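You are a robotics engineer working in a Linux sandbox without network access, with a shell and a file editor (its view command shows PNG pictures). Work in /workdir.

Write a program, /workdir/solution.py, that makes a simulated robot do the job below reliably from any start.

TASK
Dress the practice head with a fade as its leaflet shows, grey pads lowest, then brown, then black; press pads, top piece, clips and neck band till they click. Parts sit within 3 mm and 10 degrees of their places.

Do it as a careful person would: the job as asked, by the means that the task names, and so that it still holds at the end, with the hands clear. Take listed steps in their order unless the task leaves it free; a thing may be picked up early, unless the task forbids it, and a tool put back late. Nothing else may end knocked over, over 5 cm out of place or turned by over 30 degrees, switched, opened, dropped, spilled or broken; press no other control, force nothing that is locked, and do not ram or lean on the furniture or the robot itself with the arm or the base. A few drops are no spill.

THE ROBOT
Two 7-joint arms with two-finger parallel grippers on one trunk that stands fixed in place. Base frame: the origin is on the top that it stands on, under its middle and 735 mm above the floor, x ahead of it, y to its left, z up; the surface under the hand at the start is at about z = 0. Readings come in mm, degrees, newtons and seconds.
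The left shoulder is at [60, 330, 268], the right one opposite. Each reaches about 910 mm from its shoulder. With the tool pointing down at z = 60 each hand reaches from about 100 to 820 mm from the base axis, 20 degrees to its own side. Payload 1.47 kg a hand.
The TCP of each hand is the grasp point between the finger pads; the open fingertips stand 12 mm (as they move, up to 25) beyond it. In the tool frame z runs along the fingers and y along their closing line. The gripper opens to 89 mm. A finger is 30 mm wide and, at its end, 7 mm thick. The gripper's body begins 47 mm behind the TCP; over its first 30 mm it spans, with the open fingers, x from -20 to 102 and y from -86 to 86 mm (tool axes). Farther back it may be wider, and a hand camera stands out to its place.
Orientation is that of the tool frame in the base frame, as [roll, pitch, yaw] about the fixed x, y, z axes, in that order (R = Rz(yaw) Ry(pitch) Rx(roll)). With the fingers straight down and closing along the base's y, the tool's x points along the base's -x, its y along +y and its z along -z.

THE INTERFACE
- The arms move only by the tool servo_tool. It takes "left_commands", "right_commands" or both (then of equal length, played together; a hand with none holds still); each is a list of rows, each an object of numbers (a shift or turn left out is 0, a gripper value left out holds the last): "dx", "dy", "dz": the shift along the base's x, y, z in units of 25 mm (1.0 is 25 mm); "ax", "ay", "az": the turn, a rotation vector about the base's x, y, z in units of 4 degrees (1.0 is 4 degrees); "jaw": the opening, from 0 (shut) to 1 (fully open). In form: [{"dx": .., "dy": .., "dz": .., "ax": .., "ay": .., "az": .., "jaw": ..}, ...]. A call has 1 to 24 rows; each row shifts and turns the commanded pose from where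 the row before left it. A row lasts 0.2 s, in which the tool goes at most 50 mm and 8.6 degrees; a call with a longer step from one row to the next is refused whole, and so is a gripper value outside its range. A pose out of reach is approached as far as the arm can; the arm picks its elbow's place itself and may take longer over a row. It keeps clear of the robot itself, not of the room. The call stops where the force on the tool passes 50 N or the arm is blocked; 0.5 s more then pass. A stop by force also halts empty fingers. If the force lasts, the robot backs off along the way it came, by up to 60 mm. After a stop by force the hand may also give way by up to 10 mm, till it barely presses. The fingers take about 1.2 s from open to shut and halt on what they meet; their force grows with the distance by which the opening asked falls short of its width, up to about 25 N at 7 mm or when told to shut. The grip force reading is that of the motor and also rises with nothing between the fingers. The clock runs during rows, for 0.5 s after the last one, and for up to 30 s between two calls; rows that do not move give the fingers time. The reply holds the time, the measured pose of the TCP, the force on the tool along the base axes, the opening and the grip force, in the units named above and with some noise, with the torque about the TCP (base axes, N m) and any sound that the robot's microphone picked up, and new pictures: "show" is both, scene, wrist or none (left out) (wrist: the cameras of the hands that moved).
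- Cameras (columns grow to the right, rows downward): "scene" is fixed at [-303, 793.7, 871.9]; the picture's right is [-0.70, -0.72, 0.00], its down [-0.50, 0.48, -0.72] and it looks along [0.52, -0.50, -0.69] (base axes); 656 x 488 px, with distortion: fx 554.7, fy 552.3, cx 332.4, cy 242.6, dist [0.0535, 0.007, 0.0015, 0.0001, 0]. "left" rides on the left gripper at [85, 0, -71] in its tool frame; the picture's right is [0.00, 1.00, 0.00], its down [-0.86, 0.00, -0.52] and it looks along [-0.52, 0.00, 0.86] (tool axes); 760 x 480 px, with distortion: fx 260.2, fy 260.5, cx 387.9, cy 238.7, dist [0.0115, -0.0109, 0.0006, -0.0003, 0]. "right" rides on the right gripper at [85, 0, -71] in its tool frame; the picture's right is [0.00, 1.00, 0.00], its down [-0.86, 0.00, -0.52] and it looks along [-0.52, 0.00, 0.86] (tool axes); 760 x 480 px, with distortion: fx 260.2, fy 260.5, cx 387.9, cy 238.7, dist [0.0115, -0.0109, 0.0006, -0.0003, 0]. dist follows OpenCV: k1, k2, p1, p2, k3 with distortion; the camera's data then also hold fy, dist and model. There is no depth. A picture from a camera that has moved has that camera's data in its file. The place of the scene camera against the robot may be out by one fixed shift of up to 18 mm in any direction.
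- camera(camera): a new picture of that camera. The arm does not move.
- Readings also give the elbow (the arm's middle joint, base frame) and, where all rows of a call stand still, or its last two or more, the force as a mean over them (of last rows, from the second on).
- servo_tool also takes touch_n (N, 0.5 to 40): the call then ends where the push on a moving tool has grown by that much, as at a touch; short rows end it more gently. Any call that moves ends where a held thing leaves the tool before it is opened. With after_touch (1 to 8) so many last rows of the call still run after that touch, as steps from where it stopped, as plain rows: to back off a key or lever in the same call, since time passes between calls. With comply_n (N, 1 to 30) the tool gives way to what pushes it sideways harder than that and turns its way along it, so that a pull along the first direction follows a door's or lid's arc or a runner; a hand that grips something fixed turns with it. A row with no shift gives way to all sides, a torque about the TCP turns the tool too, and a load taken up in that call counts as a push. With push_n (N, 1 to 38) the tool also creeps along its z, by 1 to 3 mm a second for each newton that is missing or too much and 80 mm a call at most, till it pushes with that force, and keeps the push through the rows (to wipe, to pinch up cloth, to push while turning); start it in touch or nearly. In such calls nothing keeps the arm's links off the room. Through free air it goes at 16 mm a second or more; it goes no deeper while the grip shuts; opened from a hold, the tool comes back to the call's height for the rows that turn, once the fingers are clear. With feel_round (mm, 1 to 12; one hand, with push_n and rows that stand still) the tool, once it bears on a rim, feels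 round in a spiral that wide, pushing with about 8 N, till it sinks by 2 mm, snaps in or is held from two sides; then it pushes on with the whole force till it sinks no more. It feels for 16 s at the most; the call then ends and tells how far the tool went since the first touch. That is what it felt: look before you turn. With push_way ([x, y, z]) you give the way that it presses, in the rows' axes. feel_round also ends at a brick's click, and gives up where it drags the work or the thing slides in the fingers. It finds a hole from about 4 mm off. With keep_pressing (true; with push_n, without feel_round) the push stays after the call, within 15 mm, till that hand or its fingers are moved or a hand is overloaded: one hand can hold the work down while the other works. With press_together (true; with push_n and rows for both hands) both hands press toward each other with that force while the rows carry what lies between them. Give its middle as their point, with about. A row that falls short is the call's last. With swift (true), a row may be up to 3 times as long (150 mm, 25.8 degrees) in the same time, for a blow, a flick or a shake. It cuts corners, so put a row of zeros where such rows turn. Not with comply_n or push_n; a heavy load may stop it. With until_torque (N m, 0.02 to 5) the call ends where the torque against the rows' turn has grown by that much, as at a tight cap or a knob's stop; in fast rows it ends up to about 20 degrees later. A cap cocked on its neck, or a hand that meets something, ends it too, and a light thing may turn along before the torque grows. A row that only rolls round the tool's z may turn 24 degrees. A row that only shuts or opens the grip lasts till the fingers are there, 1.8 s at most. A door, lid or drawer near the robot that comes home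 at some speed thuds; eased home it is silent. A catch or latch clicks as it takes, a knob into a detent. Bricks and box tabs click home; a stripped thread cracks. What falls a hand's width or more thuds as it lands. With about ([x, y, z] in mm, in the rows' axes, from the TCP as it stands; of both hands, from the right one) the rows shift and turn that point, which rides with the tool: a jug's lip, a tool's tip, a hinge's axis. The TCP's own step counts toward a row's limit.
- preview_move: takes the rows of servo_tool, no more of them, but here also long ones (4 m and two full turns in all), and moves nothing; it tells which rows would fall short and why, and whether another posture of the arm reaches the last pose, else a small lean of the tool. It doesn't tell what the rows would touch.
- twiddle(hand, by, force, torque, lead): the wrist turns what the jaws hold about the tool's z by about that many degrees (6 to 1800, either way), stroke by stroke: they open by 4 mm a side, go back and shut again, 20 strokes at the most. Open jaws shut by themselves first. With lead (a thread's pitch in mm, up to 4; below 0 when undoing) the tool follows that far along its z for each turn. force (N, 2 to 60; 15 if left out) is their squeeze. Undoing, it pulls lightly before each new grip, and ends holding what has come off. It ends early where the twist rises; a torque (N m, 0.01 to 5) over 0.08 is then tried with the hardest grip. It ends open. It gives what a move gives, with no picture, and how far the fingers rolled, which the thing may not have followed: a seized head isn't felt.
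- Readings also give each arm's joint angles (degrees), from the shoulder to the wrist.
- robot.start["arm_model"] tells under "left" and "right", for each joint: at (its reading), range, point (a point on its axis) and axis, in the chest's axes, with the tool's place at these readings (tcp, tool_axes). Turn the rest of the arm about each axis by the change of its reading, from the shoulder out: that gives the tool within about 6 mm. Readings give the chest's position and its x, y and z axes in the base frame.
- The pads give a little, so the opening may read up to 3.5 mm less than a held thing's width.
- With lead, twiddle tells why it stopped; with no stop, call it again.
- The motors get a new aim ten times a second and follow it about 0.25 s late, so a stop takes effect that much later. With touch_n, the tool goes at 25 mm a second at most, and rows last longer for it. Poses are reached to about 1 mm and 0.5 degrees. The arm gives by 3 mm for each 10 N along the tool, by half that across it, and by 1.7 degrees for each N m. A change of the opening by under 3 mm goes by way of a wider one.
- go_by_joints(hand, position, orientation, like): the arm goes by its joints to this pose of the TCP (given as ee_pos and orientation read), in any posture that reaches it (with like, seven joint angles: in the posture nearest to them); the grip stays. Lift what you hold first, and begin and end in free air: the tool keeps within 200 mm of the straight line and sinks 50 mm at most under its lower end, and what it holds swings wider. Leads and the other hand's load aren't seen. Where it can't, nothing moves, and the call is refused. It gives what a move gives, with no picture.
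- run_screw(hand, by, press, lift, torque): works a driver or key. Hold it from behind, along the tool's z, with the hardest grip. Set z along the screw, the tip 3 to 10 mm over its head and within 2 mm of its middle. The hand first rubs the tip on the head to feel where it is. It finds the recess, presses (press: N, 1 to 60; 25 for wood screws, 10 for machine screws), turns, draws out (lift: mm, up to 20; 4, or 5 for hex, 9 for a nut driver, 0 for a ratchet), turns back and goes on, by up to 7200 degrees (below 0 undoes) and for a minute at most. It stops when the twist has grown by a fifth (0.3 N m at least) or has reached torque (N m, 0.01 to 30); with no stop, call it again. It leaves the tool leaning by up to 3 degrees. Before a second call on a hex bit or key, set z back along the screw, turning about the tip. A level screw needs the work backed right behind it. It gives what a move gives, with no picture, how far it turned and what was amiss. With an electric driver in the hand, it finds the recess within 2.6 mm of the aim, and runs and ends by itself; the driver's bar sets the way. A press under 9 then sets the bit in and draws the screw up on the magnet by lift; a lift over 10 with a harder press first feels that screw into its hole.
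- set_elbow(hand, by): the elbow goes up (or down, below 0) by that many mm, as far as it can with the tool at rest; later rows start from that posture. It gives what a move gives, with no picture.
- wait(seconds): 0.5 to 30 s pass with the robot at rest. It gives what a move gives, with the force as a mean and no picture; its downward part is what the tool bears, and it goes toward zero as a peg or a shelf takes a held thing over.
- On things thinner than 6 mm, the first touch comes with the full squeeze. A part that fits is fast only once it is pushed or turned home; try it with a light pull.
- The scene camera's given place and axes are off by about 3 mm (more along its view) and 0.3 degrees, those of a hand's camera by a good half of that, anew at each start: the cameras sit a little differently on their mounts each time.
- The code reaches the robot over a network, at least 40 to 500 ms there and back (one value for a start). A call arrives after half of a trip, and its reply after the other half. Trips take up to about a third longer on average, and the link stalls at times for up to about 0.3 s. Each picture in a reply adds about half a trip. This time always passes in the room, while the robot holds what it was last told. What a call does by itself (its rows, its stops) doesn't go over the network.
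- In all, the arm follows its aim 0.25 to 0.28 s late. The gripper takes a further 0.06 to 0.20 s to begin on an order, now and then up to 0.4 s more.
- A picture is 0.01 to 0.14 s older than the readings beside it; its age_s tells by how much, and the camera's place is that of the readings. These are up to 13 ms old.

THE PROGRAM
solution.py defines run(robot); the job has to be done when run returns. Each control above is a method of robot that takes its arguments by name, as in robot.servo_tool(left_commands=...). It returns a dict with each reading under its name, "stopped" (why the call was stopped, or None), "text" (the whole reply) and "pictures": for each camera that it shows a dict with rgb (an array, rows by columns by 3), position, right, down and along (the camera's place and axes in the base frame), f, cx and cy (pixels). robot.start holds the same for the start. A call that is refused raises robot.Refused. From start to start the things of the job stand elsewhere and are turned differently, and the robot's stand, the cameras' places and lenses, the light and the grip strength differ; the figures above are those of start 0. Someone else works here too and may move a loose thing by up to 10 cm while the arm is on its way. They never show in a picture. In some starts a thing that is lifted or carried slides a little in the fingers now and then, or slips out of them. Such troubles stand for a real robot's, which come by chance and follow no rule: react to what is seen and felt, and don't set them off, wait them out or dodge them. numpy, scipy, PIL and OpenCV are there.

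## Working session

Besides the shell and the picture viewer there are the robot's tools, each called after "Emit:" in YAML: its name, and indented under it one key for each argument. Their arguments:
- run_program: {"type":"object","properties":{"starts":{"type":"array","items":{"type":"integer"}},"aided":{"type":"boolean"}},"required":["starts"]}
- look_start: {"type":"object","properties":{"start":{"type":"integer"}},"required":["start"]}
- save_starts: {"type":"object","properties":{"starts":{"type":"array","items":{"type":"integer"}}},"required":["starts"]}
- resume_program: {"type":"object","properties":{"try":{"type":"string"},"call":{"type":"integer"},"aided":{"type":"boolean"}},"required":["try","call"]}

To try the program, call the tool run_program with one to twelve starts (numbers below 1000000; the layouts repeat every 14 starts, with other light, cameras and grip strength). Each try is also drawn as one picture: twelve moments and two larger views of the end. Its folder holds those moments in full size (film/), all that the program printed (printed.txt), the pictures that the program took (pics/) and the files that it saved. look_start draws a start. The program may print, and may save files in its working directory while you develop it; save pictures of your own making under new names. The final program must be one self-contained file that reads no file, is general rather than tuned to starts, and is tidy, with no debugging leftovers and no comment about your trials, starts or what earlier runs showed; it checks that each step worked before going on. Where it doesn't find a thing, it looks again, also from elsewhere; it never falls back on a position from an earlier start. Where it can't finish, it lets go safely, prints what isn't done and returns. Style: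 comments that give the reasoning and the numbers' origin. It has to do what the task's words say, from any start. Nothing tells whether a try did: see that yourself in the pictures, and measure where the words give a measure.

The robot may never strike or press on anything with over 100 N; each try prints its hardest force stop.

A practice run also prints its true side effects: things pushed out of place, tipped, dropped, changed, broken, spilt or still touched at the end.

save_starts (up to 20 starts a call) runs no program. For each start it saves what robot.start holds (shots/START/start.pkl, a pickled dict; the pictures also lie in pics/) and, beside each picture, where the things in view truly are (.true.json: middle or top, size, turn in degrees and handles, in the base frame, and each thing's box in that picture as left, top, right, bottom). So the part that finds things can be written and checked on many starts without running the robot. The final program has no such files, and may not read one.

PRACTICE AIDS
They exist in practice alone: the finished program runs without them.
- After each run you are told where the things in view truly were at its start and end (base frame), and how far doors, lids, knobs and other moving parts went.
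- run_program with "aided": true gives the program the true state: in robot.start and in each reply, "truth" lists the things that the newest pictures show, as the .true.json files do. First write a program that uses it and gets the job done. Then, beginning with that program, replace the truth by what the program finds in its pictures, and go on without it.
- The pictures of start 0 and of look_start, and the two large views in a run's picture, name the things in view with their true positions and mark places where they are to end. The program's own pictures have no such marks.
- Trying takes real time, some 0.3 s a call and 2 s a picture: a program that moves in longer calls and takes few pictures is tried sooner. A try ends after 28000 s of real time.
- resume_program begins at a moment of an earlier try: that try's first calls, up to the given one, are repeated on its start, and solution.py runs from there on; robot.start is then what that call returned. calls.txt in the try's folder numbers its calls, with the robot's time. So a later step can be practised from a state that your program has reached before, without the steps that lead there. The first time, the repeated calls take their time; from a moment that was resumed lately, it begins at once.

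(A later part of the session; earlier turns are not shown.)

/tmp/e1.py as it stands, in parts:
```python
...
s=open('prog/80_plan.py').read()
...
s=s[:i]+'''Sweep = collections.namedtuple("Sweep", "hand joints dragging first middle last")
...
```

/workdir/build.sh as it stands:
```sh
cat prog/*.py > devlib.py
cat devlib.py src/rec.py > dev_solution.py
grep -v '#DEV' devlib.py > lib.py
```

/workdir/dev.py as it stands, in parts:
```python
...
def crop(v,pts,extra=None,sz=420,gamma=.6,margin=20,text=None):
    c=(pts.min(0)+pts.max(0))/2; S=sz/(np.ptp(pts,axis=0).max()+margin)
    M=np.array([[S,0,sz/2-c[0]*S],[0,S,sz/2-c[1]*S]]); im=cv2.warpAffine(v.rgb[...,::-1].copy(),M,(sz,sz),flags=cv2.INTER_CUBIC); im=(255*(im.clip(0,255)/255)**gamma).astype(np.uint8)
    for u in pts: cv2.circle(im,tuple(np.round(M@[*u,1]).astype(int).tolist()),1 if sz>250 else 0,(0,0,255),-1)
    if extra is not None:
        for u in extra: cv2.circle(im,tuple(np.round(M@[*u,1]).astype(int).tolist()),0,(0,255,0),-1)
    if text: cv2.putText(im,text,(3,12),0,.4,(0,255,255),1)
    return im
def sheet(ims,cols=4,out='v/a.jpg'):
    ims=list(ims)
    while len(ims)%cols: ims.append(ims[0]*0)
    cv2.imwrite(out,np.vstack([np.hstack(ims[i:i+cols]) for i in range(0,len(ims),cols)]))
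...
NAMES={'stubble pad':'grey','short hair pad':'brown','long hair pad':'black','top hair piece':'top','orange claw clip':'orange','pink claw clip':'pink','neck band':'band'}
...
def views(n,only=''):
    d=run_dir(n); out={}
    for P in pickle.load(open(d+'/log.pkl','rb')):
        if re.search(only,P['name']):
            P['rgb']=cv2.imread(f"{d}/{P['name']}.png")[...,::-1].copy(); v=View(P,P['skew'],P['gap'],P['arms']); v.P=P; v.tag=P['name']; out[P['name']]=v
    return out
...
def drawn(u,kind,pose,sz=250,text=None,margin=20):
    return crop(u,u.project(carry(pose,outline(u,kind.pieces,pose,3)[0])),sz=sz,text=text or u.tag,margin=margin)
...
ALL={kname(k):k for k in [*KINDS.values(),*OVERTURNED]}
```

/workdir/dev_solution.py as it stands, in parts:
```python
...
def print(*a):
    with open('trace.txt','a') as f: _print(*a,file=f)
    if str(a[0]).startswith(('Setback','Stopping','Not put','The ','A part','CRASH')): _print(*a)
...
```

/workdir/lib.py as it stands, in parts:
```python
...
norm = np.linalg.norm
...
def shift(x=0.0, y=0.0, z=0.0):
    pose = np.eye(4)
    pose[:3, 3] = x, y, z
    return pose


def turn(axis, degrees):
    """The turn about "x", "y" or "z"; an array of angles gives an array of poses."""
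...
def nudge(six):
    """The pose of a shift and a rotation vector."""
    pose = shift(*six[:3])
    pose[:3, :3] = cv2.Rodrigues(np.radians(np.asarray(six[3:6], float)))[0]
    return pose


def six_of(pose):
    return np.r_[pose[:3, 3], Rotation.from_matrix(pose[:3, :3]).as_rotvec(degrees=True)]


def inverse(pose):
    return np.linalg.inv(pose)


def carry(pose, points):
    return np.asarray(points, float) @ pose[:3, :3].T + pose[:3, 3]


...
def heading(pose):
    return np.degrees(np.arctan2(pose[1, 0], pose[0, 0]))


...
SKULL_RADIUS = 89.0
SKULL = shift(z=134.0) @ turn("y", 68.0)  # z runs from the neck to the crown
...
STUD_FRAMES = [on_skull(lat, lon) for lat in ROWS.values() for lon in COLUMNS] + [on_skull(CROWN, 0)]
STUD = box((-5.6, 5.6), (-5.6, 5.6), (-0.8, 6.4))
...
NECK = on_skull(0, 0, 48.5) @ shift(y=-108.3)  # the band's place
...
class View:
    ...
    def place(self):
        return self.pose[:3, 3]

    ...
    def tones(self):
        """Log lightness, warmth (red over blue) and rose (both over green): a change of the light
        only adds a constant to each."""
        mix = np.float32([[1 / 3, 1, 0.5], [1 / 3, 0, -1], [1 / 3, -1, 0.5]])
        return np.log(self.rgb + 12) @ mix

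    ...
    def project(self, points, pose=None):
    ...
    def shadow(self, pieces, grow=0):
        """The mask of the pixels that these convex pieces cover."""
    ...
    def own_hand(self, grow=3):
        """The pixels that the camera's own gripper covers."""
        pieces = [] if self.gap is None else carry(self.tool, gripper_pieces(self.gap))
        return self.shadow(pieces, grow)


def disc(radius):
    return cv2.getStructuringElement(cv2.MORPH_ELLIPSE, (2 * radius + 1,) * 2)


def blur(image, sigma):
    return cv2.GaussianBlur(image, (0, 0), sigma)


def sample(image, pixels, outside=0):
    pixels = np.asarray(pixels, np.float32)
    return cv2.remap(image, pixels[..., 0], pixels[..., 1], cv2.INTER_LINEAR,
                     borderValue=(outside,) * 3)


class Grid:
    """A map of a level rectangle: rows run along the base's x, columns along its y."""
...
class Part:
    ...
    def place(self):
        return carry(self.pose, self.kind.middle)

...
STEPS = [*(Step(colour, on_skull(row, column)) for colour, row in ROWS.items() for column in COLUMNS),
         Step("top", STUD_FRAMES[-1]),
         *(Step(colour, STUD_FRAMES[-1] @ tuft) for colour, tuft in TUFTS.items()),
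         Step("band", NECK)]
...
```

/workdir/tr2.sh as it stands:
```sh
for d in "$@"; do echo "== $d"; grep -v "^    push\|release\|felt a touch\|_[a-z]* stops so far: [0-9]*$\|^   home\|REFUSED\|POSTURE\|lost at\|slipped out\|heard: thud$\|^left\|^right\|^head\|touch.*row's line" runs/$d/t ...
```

```bash
cd /workdir && f() { sh tr2.sh 028_start$1 | sed -n "/$2/,\$p" | grep -v "haul" | cut -c1-125 | head -$3; echo; }; f 39 'drops the pink' 6; f 38 'drops the brown pad on the way at . 285' 62; grep -n -B12 -A3 "pink clip didn't find" runs/028_start32/trace.txt | cut -c1-200; grep -B4 -A2 "found no way\.$" runs/028_start32/trace.txt runs/026_start27/trace.txt | cut -c1-250
```

```text
The test drops the pink clip on the way at [ 477. -180. 170.] tilt 0 call 401
!no hand can get at the pink clip.
!no hand can get at the pink clip.
!no hand can get at the pink clip.
!no hand can get at the pink clip.
!no hand can get at the pink clip.

The test drops the brown pad on the way at [ 285. -150. 260.] tilt 39 call 337
 seen brown/over [ 132.8 -298.8 9.9] 119 ov 0.77 fit 0.74 lead 1.00 moved 16 6 ERR [ 2.3 16.1] -175 351_measure
 seen brown/over [ 146.1 -293.9 9.9] 115 ov 0.83 fit 0.67 lead 1.00 moved 14 4 ERR [-0. 2.1] -179 357_measure
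 seen brown/over [ 133.6 -299.2 9.9] 119 ov 0.79 fit 0.70 lead 1.00 moved 14 4 ERR [ 1.5 15.6] -175 364_measure
 seen brown/over [ 146.2 -294. 9.9] 115 ov 0.83 fit 0.68 lead 1.00 moved 14 4 ERR [-0.2 2. ] -179 371_measure
 seen brown/over [ 133.3 -299.5 9.9] 119 ov 0.78 fit 0.67 lead 1.00 moved 14 4 ERR [ 1.4 16. ] -175 378_measure
 seen brown/over [ 146.3 -293.8 9.9] 115 ov 0.84 fit 0.67 lead 1.00 moved 14 5 ERR [0. 1.9] -179 386_measure
 seen brown/over [ 133.2 -299. 9.9] 119 ov 0.78 fit 0.72 lead 1.00 moved 14 4 ERR [ 1.9 15.8] -175 393_measure
 seen brown/over [ 146.4 -293.9 9.9] 115 ov 0.84 fit 0.64 lead 1.00 moved 14 4 ERR [-0.2 1.8] -179 399_measure
 seen brown/over [ 133.3 -299.2 9.9] 119 ov 0.78 fit 0.70 lead 1.00 moved 14 5 ERR [ 1.8 15.9] -175 406_measure
 seen brown/over [ 146.5 -293.9 9.9] 114 ov 0.84 fit 0.76 lead 1.00 moved 14 5 ERR [-0.2 1.7] -180 413_measure
 seen brown/over [ 133.2 -299.1 9.9] 119 ov 0.78 fit 0.72 lead 1.00 moved 14 5 ERR [ 2. 15.9] -175 421_measure
 seen brown/over [ 146.5 -294.3 9.9] 114 ov 0.83 fit 0.78 lead 1.00 moved 14 5 ERR [-0.6 1.8] -180 428_measure
 seen brown/over [ 133.6 -299.2 9.9] 119 ov 0.79 fit 0.72 lead 1.00 moved 14 5 ERR [ 1.5 15.6] -175 436_measure
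 seen brown/over [ 146.4 -293.4 9.9] 114 ov 0.84 fit 0.78 lead 1.00 moved 14 5 ERR [0.2 1.6] -180 442_measure
 seen brown/over [ 133.9 -299.5 9.9] 118 ov 0.78 fit 0.68 lead 1.00 moved 14 4 ERR [ 1. 15.5] -176 451_measure
 seen brown/over [ 146.7 -293.8 9.9] 114 ov 0.85 fit 0.77 lead 1.00 moved 14 4 ERR [-0.2 1.5] 180 459_measure
 seen brown/over [ 133.3 -298.6 9.9] 119 ov 0.78 fit 0.73 lead 1.00 moved 14 5 ERR [ 2.2 15.6] -175 468_measure
 seen brown/over [ 146.2 -294. 9.9] 114 ov 0.83 fit 0.65 lead 1.00 moved 14 5 ERR [-0.1 2. ] -180 475_measure
 seen brown/over [ 133.6 -299.6 9.9] 119 ov 0.78 fit 0.70 lead 1.00 moved 14 4 ERR [ 1.2 15.8] -175 483_measure
 seen brown/over [ 146.6 -293.9 9.9] 114 ov 0.84 fit 0.76 lead 1.00 moved 14 5 ERR [-0.2 1.6] -180 490_measure
 seen brown/over [ 133.3 -299.5 9.9] 119 ov 0.78 fit 0.70 lead 1.00 moved 14 5 ERR [ 1.5 16. ] -175 497_measure
 seen brown/over [ 146.1 -293.8 9.9] 115 ov 0.83 fit 0.64 lead 1.00 moved 14 4 ERR [0.1 2.1] -179 503_measure
 seen brown/over [ 133.5 -298.7 9.9] 119 ov 0.78 fit 0.73 lead 1.00 moved 14 5 ERR [ 2.1 15.5] -175 510_measure
 seen brown/over [ 146.6 -294. 9.9] 114 ov 0.84 fit 0.77 lead 1.00 moved 14 5 ERR [-0.4 1.7] -180 516_measure
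 seen brown/over [ 133.3 -298.8 9.9] 119 ov 0.78 fit 0.72 lead 1.00 moved 14 5 ERR [ 2.2 15.7] -175 525_measure
 seen brown/over [ 146.7 -293.7 9.9] 114 ov 0.84 fit 0.79 lead 1.00 moved 14 5 ERR [-0.1 1.5] 180 533_measure
 seen brown/over [ 133.6 -299.2 9.9] 119 ov 0.78 fit 0.72 lead 1.00 moved 14 5 ERR [ 1.5 15.6] -175 540_measure
 seen brown/over [ 146.6 -293.6 9.9] 114 ov 0.83 fit 0.76 lead 1.00 moved 14 5 ERR [0.1 1.5] -180 546_measure
 seen brown/over [ 133.3 -299.1 9.9] 119 ov 0.79 fit 0.71 lead 1.00 moved 14 5 ERR [ 1.9 15.8] -175 554_measure
 seen brown/over [ 137.7 -297.7 9.9] 113 ov 0.82 fit 0.84 lead 1.00 moved 5 7 ERR [-0.4 11.3] 179 560_measure
brown/over right RELAY w 63 lean 48 merit -67 [ 137.7 -297.7 9.9] #560
 confirm [0.64, 0.16, 0.33, 5.66] 565_pick_up
!the brown pad is no longer where it was.
brown/over left RELAY w 63 lean 48 merit -71 [ 137.7 -297.7 9.9] #567
!the brown pad didn't show clearly where it was expected.
 seen brown/over [ 132.2 -299.1 9.9] 110 ov 0.77 fit 0.72 lead 1.00 moved 20 3 ERR [-0.2 17. ] 176 590_measure
!no hand can get at the brown pad.
brown/over left RELAY w 63 lean -24 merit -33 [ 151. -290.7 9.9] #597
 SHOVE brown/over [ 151. -290.7 9.9]
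 # 600 servo_tool right hand out of reach, approached as far as the arm can: row 6 (row 6: the arm would meet the robot's bod
 # 601 servo_tool right hand out of reach, approached as far as the arm can: row 1 (row 1: the arm would meet the robot's bod
 # 602 servo_tool right hand out of reach, approached as far as the arm can: row 3 (row 3: the arm would meet the robot's bod
 # 603 servo_tool right hand out of reach, approached as far as the arm can: row 2 (row 2: the arm would meet the robot's bod
 # 604 servo_tool right hand out of reach, approached as far as the arm can: row 1 (row 1: the arm would meet the robot's bod
 top 57.985001311154086 height 47.985001311154086
 shoved False [ 12.3 119. 59.5] [ 0. 78.6 0. ] None
brown/over left RELAY w 63 lean 0 merit -16 [ 161.1 -192.3 9.9] #607
!the brown pad didn't show clearly where it was expected.
 seen brown/over [ 132.3 -299.7 9.9] 111 ov 0.76 fit 0.70 lead 1.00 moved 15 3 ERR [-0.7 17.1] 177 618_measure
brown/over left RELAY w 63 lean -36 merit -40 [ 132.3 -299.7 9.9] #618
 confirm [0.41, 0.33, 0.05, 2.43] 622_pick_up
!the brown pad is no longer where it was.
 seen brown/over [ 134. -298.5 9.9] 116 ov 0.80 fit 0.70 lead 1.00 moved 2 5 ERR [ 1.2 15. ] -178 627_measure
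brown/over left RELAY w 63 lean -36 merit -38 [ 134. -298.5 9.9] #627
 confirm [0.46, 0.27, 0.57, 12.0] 631_pick_up
 # 632 servo_tool left hand out of reach, approached as far as the arm can: row 8 (row 8: the arm would meet the robot's body
 short 15.621204180511198 gap 76.7
!the fingers didn't get hold of the brown pad.
 seen brown/over [ 145.7 -293.6 9.9] 115 ov 0.81 fit 0.78 lead 1.00 moved 13 1 ERR [0.4 2.3] -179 637_measure
brown/over left RELAY w 63 lean -24 merit -32 [ 145.7 -293.6 9.9] #637
 meeting -11 47

153-  haul (-6, 0, 7)
154-    push 2.6 -0.2N fast 11 [-1.5 -0.2] [-1.4  0.9]
155-    release p=[ 0.1  0.4 -0.4] F=[-0.5  1.6 -0.4] gap=17.0
156-pink right direct w 17 lean -36 cost 22 merit -43 [ 250.8 -414.9   14.3] t 968.2 call 487
157-  seen pink [ 251.1 -415.2   14.3] 119 ov 0.78 fit 0.78 lead 1.00 moved 0 1 ERR [-1.1  0.4] -180 493_measure
158-pink right direct w 17 lean -36 cost 22 merit -34 [ 251.1 -415.2   14.3] t 983.4 call 493
159-  haul (-10, 0, 11)
160-  slid [-1.4 -0.2  6.3  0.3  1.2  0.4] 0.24 0.16 27 505_carry_to
161-  haul (-1, 0, 3)
162-    push -0.8 1.2N fast 11 [ 0.9 -0.4] [-1.5  0.4]
163-    # 513 servo_tool the right tool went since the first touch: [-0.6, -0.6, 1.0] | stopped in row 3 (right hand): it sank and bears again, or is held from two sides; the commanded pose is now the
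164-    feel p=[ 0.4 -1.  -4. ] F=[-1.3 -1.   0.5] gap=16.7
165:Setback: the pink clip didn't find its place.
166-  aside -21.0 -21.0 [ 520.    60.    12.6   -0.    -0.  -135. ]
167-  haul (-11, -3, 9)
168-  slid [ 0.  -0.  -0.1  0.  -0.   0. ] 0.39 0.22 27 517_put_down
runs/028_start32/trace.txt-    REFUSED 224 go_by_joints it found no way there; nothing moved [-18. -89.  79. 104.  65. 106. 104.] [ 15. 122. 109.]
runs/028_start32/trace.txt-    REFUSED 225 go_by_joints it found no way there; nothing moved [-13. -85.  80. 105.  64. 105. 104.] [-27. 118. 118.]
runs/028_start32/trace.txt-    REFUSED 226 go_by_joints it found no way there; nothing moved [-11. -82.  81. 105.  64. 105. 104.] [-47. 115. 123.]
runs/028_start32/trace.txt-    REFUSED 227 go_by_joints it found no way there; nothing moved [-10. -81.  81. 105.  64. 105. 104.] [-58. 113. 125.]
runs/028_start32/trace.txt:Setback: the right arm found no way.
runs/028_start32/trace.txt-brown right direct w 47 lean -12 cost 7 merit -35 [ 28.2 105.4   9.9] t 439.6 call 227
runs/028_start32/trace.txt-  seen brown [ 27.  103.3   9.9] 37 ov 0.77 fit 0.44 lead 1.00 moved 2 2 ERR [ 0.4 -1.2] 179 235_measure
--
runs/026_start27/trace.txt-    REFUSED 283 go_by_joints it found no way there; nothing moved [ 45.  66.  66.  57. -56.  84.  -0.] [238. 325. 127.]
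runs/026_start27/trace.txt-    REFUSED 285 go_by_joints it found no way there; nothing moved [ 45.  66.  66.  57. -56.  84.  -0.] [238. 325. 127.]
runs/026_start27/trace.txt-    REFUSED 287 go_by_joints it found no way there; nothing moved [ 45.  66.  66.  57. -56.  84.  -0.] [238. 325. 127.]
runs/026_start27/trace.txt-    REFUSED 288 go_by_joints it found no way there; nothing moved [ 45.  63.  62.  59. -53.  82.  -2.] [248. 324. 134.]
runs/026_start27/trace.txt:Setback: the right arm found no way.
runs/026_start27/trace.txt-black right RELAY w 48.5 lean -24 cost 14 merit -17 [235.3 324.5  10.3] t 531.1 call 288
runs/026_start27/trace.txt-  aside -21.0 -21.0 [ 378.7 -261.3    4.2   -1.2    0.5  -45. ]
```

```bash
cd /workdir && python - <<'EOF'
from dev import *
ims=[]
def add(run,rx,p,r=110):
    for v in views(run,rx).values():
        u=v.project(np.array(p,float)); R=v.focal[0]*r/carry(inverse(v.pose),p)[2]
        im=crop(v,np.array([u-R,u+R]),sz=360,text=run+' '+v.tag,margin=0); ims.append(im)
        print(v.tag,[(NAMES[t['name']],t['centre'],t.get('tilt')) for t in v.P['truth'] if t['name'] in NAMES and norm(np.array(t['centre'])-p)<80],[(n,carry(q,ALL[n].middle).round().tolist()) for n,q in v.P['parts'] if norm(q[:3,3]-p)<80], six_of(v.P['leaflet']))
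add('28.38','^35[17]',[146,-294,10])
V=list(views('28.39','^4[0-2]')); print(V)
add('28.39','|'.join(V[:2]),[520,-190,10],140)
sheet(ims,4)
EOF
```

```text
351_measure [('brown', [148.0, -293.0, 10.0], 180)] [('brown/over', [148.0, -293.0, 10.0])] [ 506.39 -285.4     0.      0.      0.      0.1 ]
357_measure [('brown', [148.0, -293.0, 10.0], 180)] [('brown/over', [133.0, -299.0, 10.0])] [ 506.39 -285.4     0.      0.      0.      0.1 ]
['408_scan', '412_scan', '416_scan', '421_scan', '424_scan', '428_scan']
408_scan [] [] [ 460.93 -394.08    0.      0.      0.      0.06]
412_scan [] [] [ 460.93 -394.08    0.      0.      0.      0.06]
```

View /workdir/v/a.jpg

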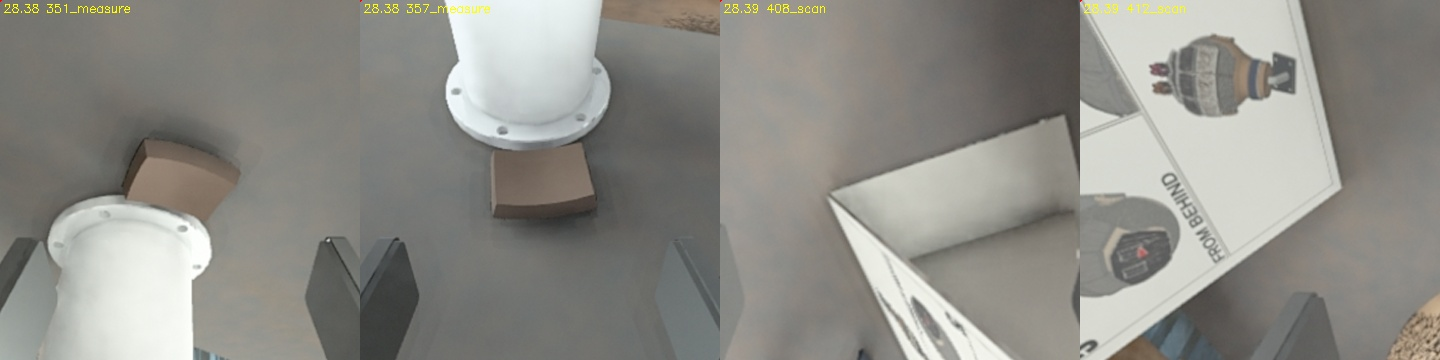

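```bash
cd /workdir && python - <<'EOF'
from dev import *
V=views('28.39','^4[0-9]'); ims=[]
for v in V.values():
    T=[(t['centre'],t.get('tilt')) for t in v.P['truth'] if t['name']=='pink claw clip']; Pp=[(n,carry(q,ALL[n].middle).round().tolist()) for n,q in v.P['parts'] if 'pink' in n]
    if T or Pp: print(v.tag,T,Pp,v.place.round())
print(six_of(v.P['head']))
for run,rx in (('28.34','^19[0-9]|^20[0-9]'),('28.36','^59|^60'),('28.37','^57|^58')):
    W=views(run,rx); print(run,list(W))
    for v in list(W.values())[:2]:
        p=carry(v.P['head'],[-40,0,150]); u=v.project(p); R=v.focal[0]*150/carry(inverse(v.pose),p)[2]
        ims.append(crop(v,np.array([u-R,u+R]),sz=360,text=run+' '+v.tag,margin=0))
        print('  ',[(NAMES[t['name']],t['centre'],t.get('tilt')) for t in v.P['truth'] if t['name'] in ('neck band','short hair pad') and t['centre'][2]>60])
sheet(ims,3)
EOF
```

```text
408_scan [([341.0, -156.0, 9.0], 90)] [] [579. -42. 314.]
412_scan [([341.0, -156.0, 9.0], 90)] [] [ 365. -393.  243.]
416_scan [([341.0, -156.0, 9.0], 90)] [] [ 280. -387.  238.]
421_scan [([341.0, -156.0, 9.0], 90)] [] [ 384. -390.  238.]
424_scan [([341.0, -156.0, 9.0], 90)] [] [ 479. -351.  238.]
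428_scan [([341.0, -156.0, 9.0], 90)] [] [ 548. -275.  238.]
432_scan [([341.0, -156.0, 9.0], 90)] [] [ 321. -394.  238.]
435_scan [([341.0, -156.0, 9.0], 90)] [] [ 423. -380.  238.]
438_scan [([341.0, -156.0, 9.0], 90)] [] [ 341. -394.  238.]
441_scan [([341.0, -156.0, 9.0], 90)] [] [ 442. -372.  237.]
444_scan [([341.0, -156.0, 9.0], 90)] [] [ 524. -309.  238.]
449_scan [([341.0, -156.0, 9.0], 90)] [] [ 280. -386.  237.]
454_measure [([341.0, -156.0, 9.0], 90)] [] [ 340. -372.  227.]
458_pick_up [([341.0, -156.0, 9.0], 90)] [] [ 313. -373.  218.]
461_pick_up [([341.0, -156.0, 9.0], 90)] [] [ 303. -374.  167.]
467_carry_to [([341.0, -156.0, 9.0], 90)] [] [ 142. -173.  301.]
470_set_on [([341.0, -156.0, 9.0], 90)] [] [ 160. -173.  257.]
[ 324.93 -104.08    0.6     0.      0.01    0.06]
28.34 ['195_scan', '201_scan', '208_scan']
   [('brown', [340.0, 45.0, 221.0], 22), ('brown', [410.0, 25.0, 219.0], 28), ('brown', [348.0, 102.0, 203.0], 43)]
   [('brown', [340.0, 45.0, 221.0], 22), ('brown', [410.0, 25.0, 219.0], 28), ('brown', [348.0, 102.0, 203.0], 43)]
28.36 ['590_carry_to', '597_scan', '603_scan', '607_scan']
   [('brown', [340.0, -55.0, 221.0], 22), ('brown', [348.0, -112.0, 203.0], 43), ('brown', [348.0, 2.0, 203.0], 43), ('band', [243.0, -55.0, 173.0], 22)]
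   [('brown', [340.0, -55.0, 221.0], 22), ('brown', [348.0, -112.0, 203.0], 43), ('brown', [348.0, 2.0, 203.0], 43), ('band', [235.0, -55.0, 104.0], 30)]
28.37 ['575_scan', '580_scan', '588_scan']
   [('brown', [348.0, 52.0, 203.0], 43), ('brown', [348.0, -62.0, 203.0], 43), ('brown', [340.0, -5.0, 221.0], 22), ('band', [249.0, -1.0, 110.0], 24)]
   [('brown', [348.0, 52.0, 203.0], 43), ('brown', [348.0, -62.0, 203.0], 43), ('brown', [340.0, -5.0, 221.0], 22), ('band', [249.0, -1.0, 110.0], 24)]
```

View /workdir/v/a.jpg

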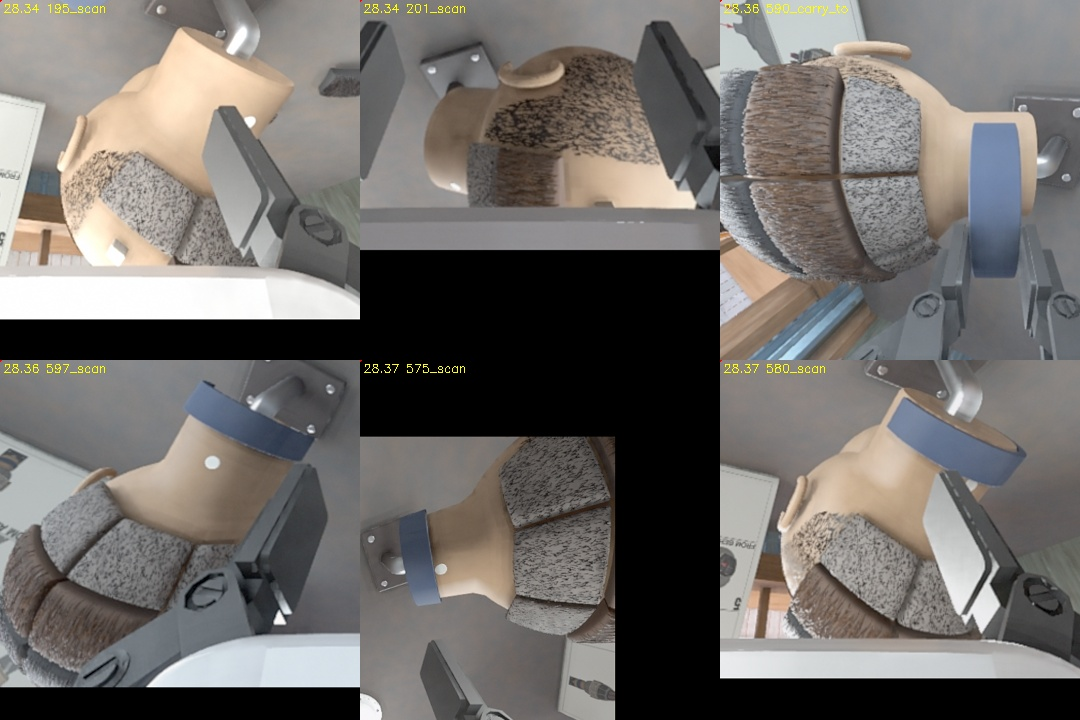

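```bash
cd /workdir && cat >> prog/40_head.py <<'EOF'


def spot_stray(view, head, kind, worn):
    """Where a pad or the band lies that has fallen onto the head, as a frame on the skin, or None.
    `worn` are the pieces of the parts that belong there. The other parts slide off."""
    if kind.name == "band":
        frames = np.array([NECK @ shift(y=y) for y in range(-50, 30)])
        blue = sample(view.tones[..., 1], view.project((head @ frames)[None, :, :3, 3]))[0]
        blue = blue < np.median(view.tones[..., 1]) - 0.2
        return frames[blue].mean(0) if blue.sum() > 12 else None
    # A map of the skull's top, as far as it slopes by 45 degrees, in cells of 2 mm.
    grid = Grid((-66, -66), (67, 67), 2)
    rise = np.sqrt(94.0 ** 2 - (grid.xy ** 2).sum(-1))
    points = np.dstack([grid.xy, SKULL[2, 3] + rise])
    pixels = view.project(carry(head, points))
    known = np.concatenate([*worn, [carry(frame, STUD) for frame in STUD_FRAMES]])
    bare = (rise > 66) & (sample(view.shadow(carry(head, known), 6) | view.own_hand(), pixels, 1) == 0)
    if bare.sum() < 500:
        return None
    tone = sample(blur(view.tones, 1.5), pixels)
    dark, cool, _ = np.moveaxis(np.percentile(tone[bare], 70, axis=0) - tone, -1, 0)
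    rough = sample(blur(abs(view.detail), 1.2), pixels) > 0.02
    odd = (bare & (rough | (dark > 0.7) | (cool > 0.25))).astype(np.uint8)
    odd = cv2.morphologyEx(odd, cv2.MORPH_OPEN, disc(4)) > 0
    view.dev = (bare, odd)  #DEV
    if odd.sum() < 250:  # a pad covers some 600 cells
        return None
    middle, (a, b), angle = cv2.minAreaRect(grid.xy[odd].astype(np.float32))
    slope = np.degrees(np.arcsin(np.divide(middle, 94)))
    return (shift(z=SKULL[2, 3]) @ nudge([0, 0, 0, -slope[1], slope[0], 0])
            @ turn("z", angle + 90 * (a < b)) @ shift(z=SKULL_RADIUS))
EOF
sh build.sh; cat > t_stray.py <<'EOF'
from dev import *
import sys
ims=[]; n=0
for arg in sys.argv[2:]:
    run,rx=arg.split(':')
    for v in views(run,rx).values():
        head=v.P['own_head'] if v.P['own_head'] is not None else v.P['head']
        if head is None: continue
        p=carry(head,[0,0,200]); up=v.place-p; u=v.project(p)
        if up[2]<.8*norm(up) or not(120<u[0]<640 and 80<u[1]<330): continue
        worn=[carry(s.seat,s.kind.pieces) for s in STEPS[:v.P['step']]]
        if v.P['hold']: worn.append(carry(inverse(head)@v.tool@v.P['hold'][2],ALL[v.P['hold'][0]].pieces))
        kind=STEPS[min(v.P['step'],12)].kind
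        if kind.name in ('top','orange','pink') or (kind.name=='band' and v.P['hold']): continue
        f=spot_stray(v,head,kind,worn); n+=1
        if f is not None or sys.argv[1]=='all':
            if f is not None: print(run,v.tag,kind.name,(head@f)[:3,3].round(),round(heading(f)))
            ims.append(drawn(v,kind,head@(f if f is not None else STEPS[7].seat),sz=240,text=run+' '+v.tag+(' none' if f is None else ''),margin=170))
print(n,'views',len(ims))
if ims: sheet(ims[:12],6)
EOF
python t_stray.py pos '27.29:^[6-9]' '28.34:^(19|[2-5])' '28.36:^(59|[67])' '28.37:^(57|58|6)'; cp v/a.jpg v/b.jpg; python t_stray.py pos 28.30:. 28.31:. 28.32:. 28.33:. 28.35:. 28.38:. 28.39:. 28.40:. 28.41:.
```

```text
27.29 877_carry_to black [421. 443. 210.] 86
8 views 1
28.30 005_calibrate grey [378.  82. 214.] 173
28.30 022_calibrate grey [411.  35. 215.] 103
28.30 024_calibrate grey [404.  30. 217.] 57
28.31 006_calibrate grey [380.  -2. 223.] 125
28.31 008_calibrate grey [392.  11. 220.] 137
28.31 010_calibrate grey [388.  -1. 222.] 117
28.31 015_calibrate grey [388.  12. 221.] 145
28.31 017_calibrate grey [385.  18. 220.] 158
28.31 021_calibrate grey [369.  -7. 223.] 113
28.32 010_calibrate grey [ 361. -120.  216.] 71
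28.32 015_calibrate grey [360. -88. 215.] 115
28.33 010_calibrate grey [ 406. -184.  214.] 66
28.33 015_calibrate grey [ 410. -138.  215.] 115
28.35 010_calibrate grey [ 408. -181.  214.] 54
28.35 015_calibrate grey [ 409. -139.  215.] 114
28.35 256_carry_to brown [ 420. -148.  211.] 107
28.35 259_set_on brown [ 418. -155.  213.] 97
28.38 006_calibrate grey [381. -33. 219.] 178
28.38 008_calibrate grey [376. -57. 223.] 141
28.38 010_calibrate grey [389. -54. 222.] 112
28.38 015_calibrate grey [391. -38. 220.] 140
28.38 018_calibrate grey [376. -29. 219.] 179
28.38 022_calibrate grey [340. -27. 211.] -176
28.38 276_carry_to brown [409. -24. 211.] 6
28.39 008_calibrate grey [343. -89. 220.] 139
28.39 010_calibrate grey [ 340. -101.  222.] 116
28.39 015_calibrate grey [340. -88. 221.] 141
28.39 017_calibrate grey [ 328. -100.  223.] 155
28.39 021_calibrate grey [ 326. -105.  223.] 140
28.40 007_calibrate grey [413. -78. 211.] 104
28.40 009_calibrate grey [408. -77. 214.] 58
28.40 014_calibrate grey [409. -35. 214.] 119
28.40 021_calibrate grey [411. -77. 213.] 105
28.41 004_calibrate grey [409.  63. 213.] 120
28.41 010_calibrate grey [411.  21. 212.] 92
28.41 019_calibrate grey [411.  34. 215.] 107
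28.41 021_calibrate grey [409.  30. 215.] 68
104 views 37
```

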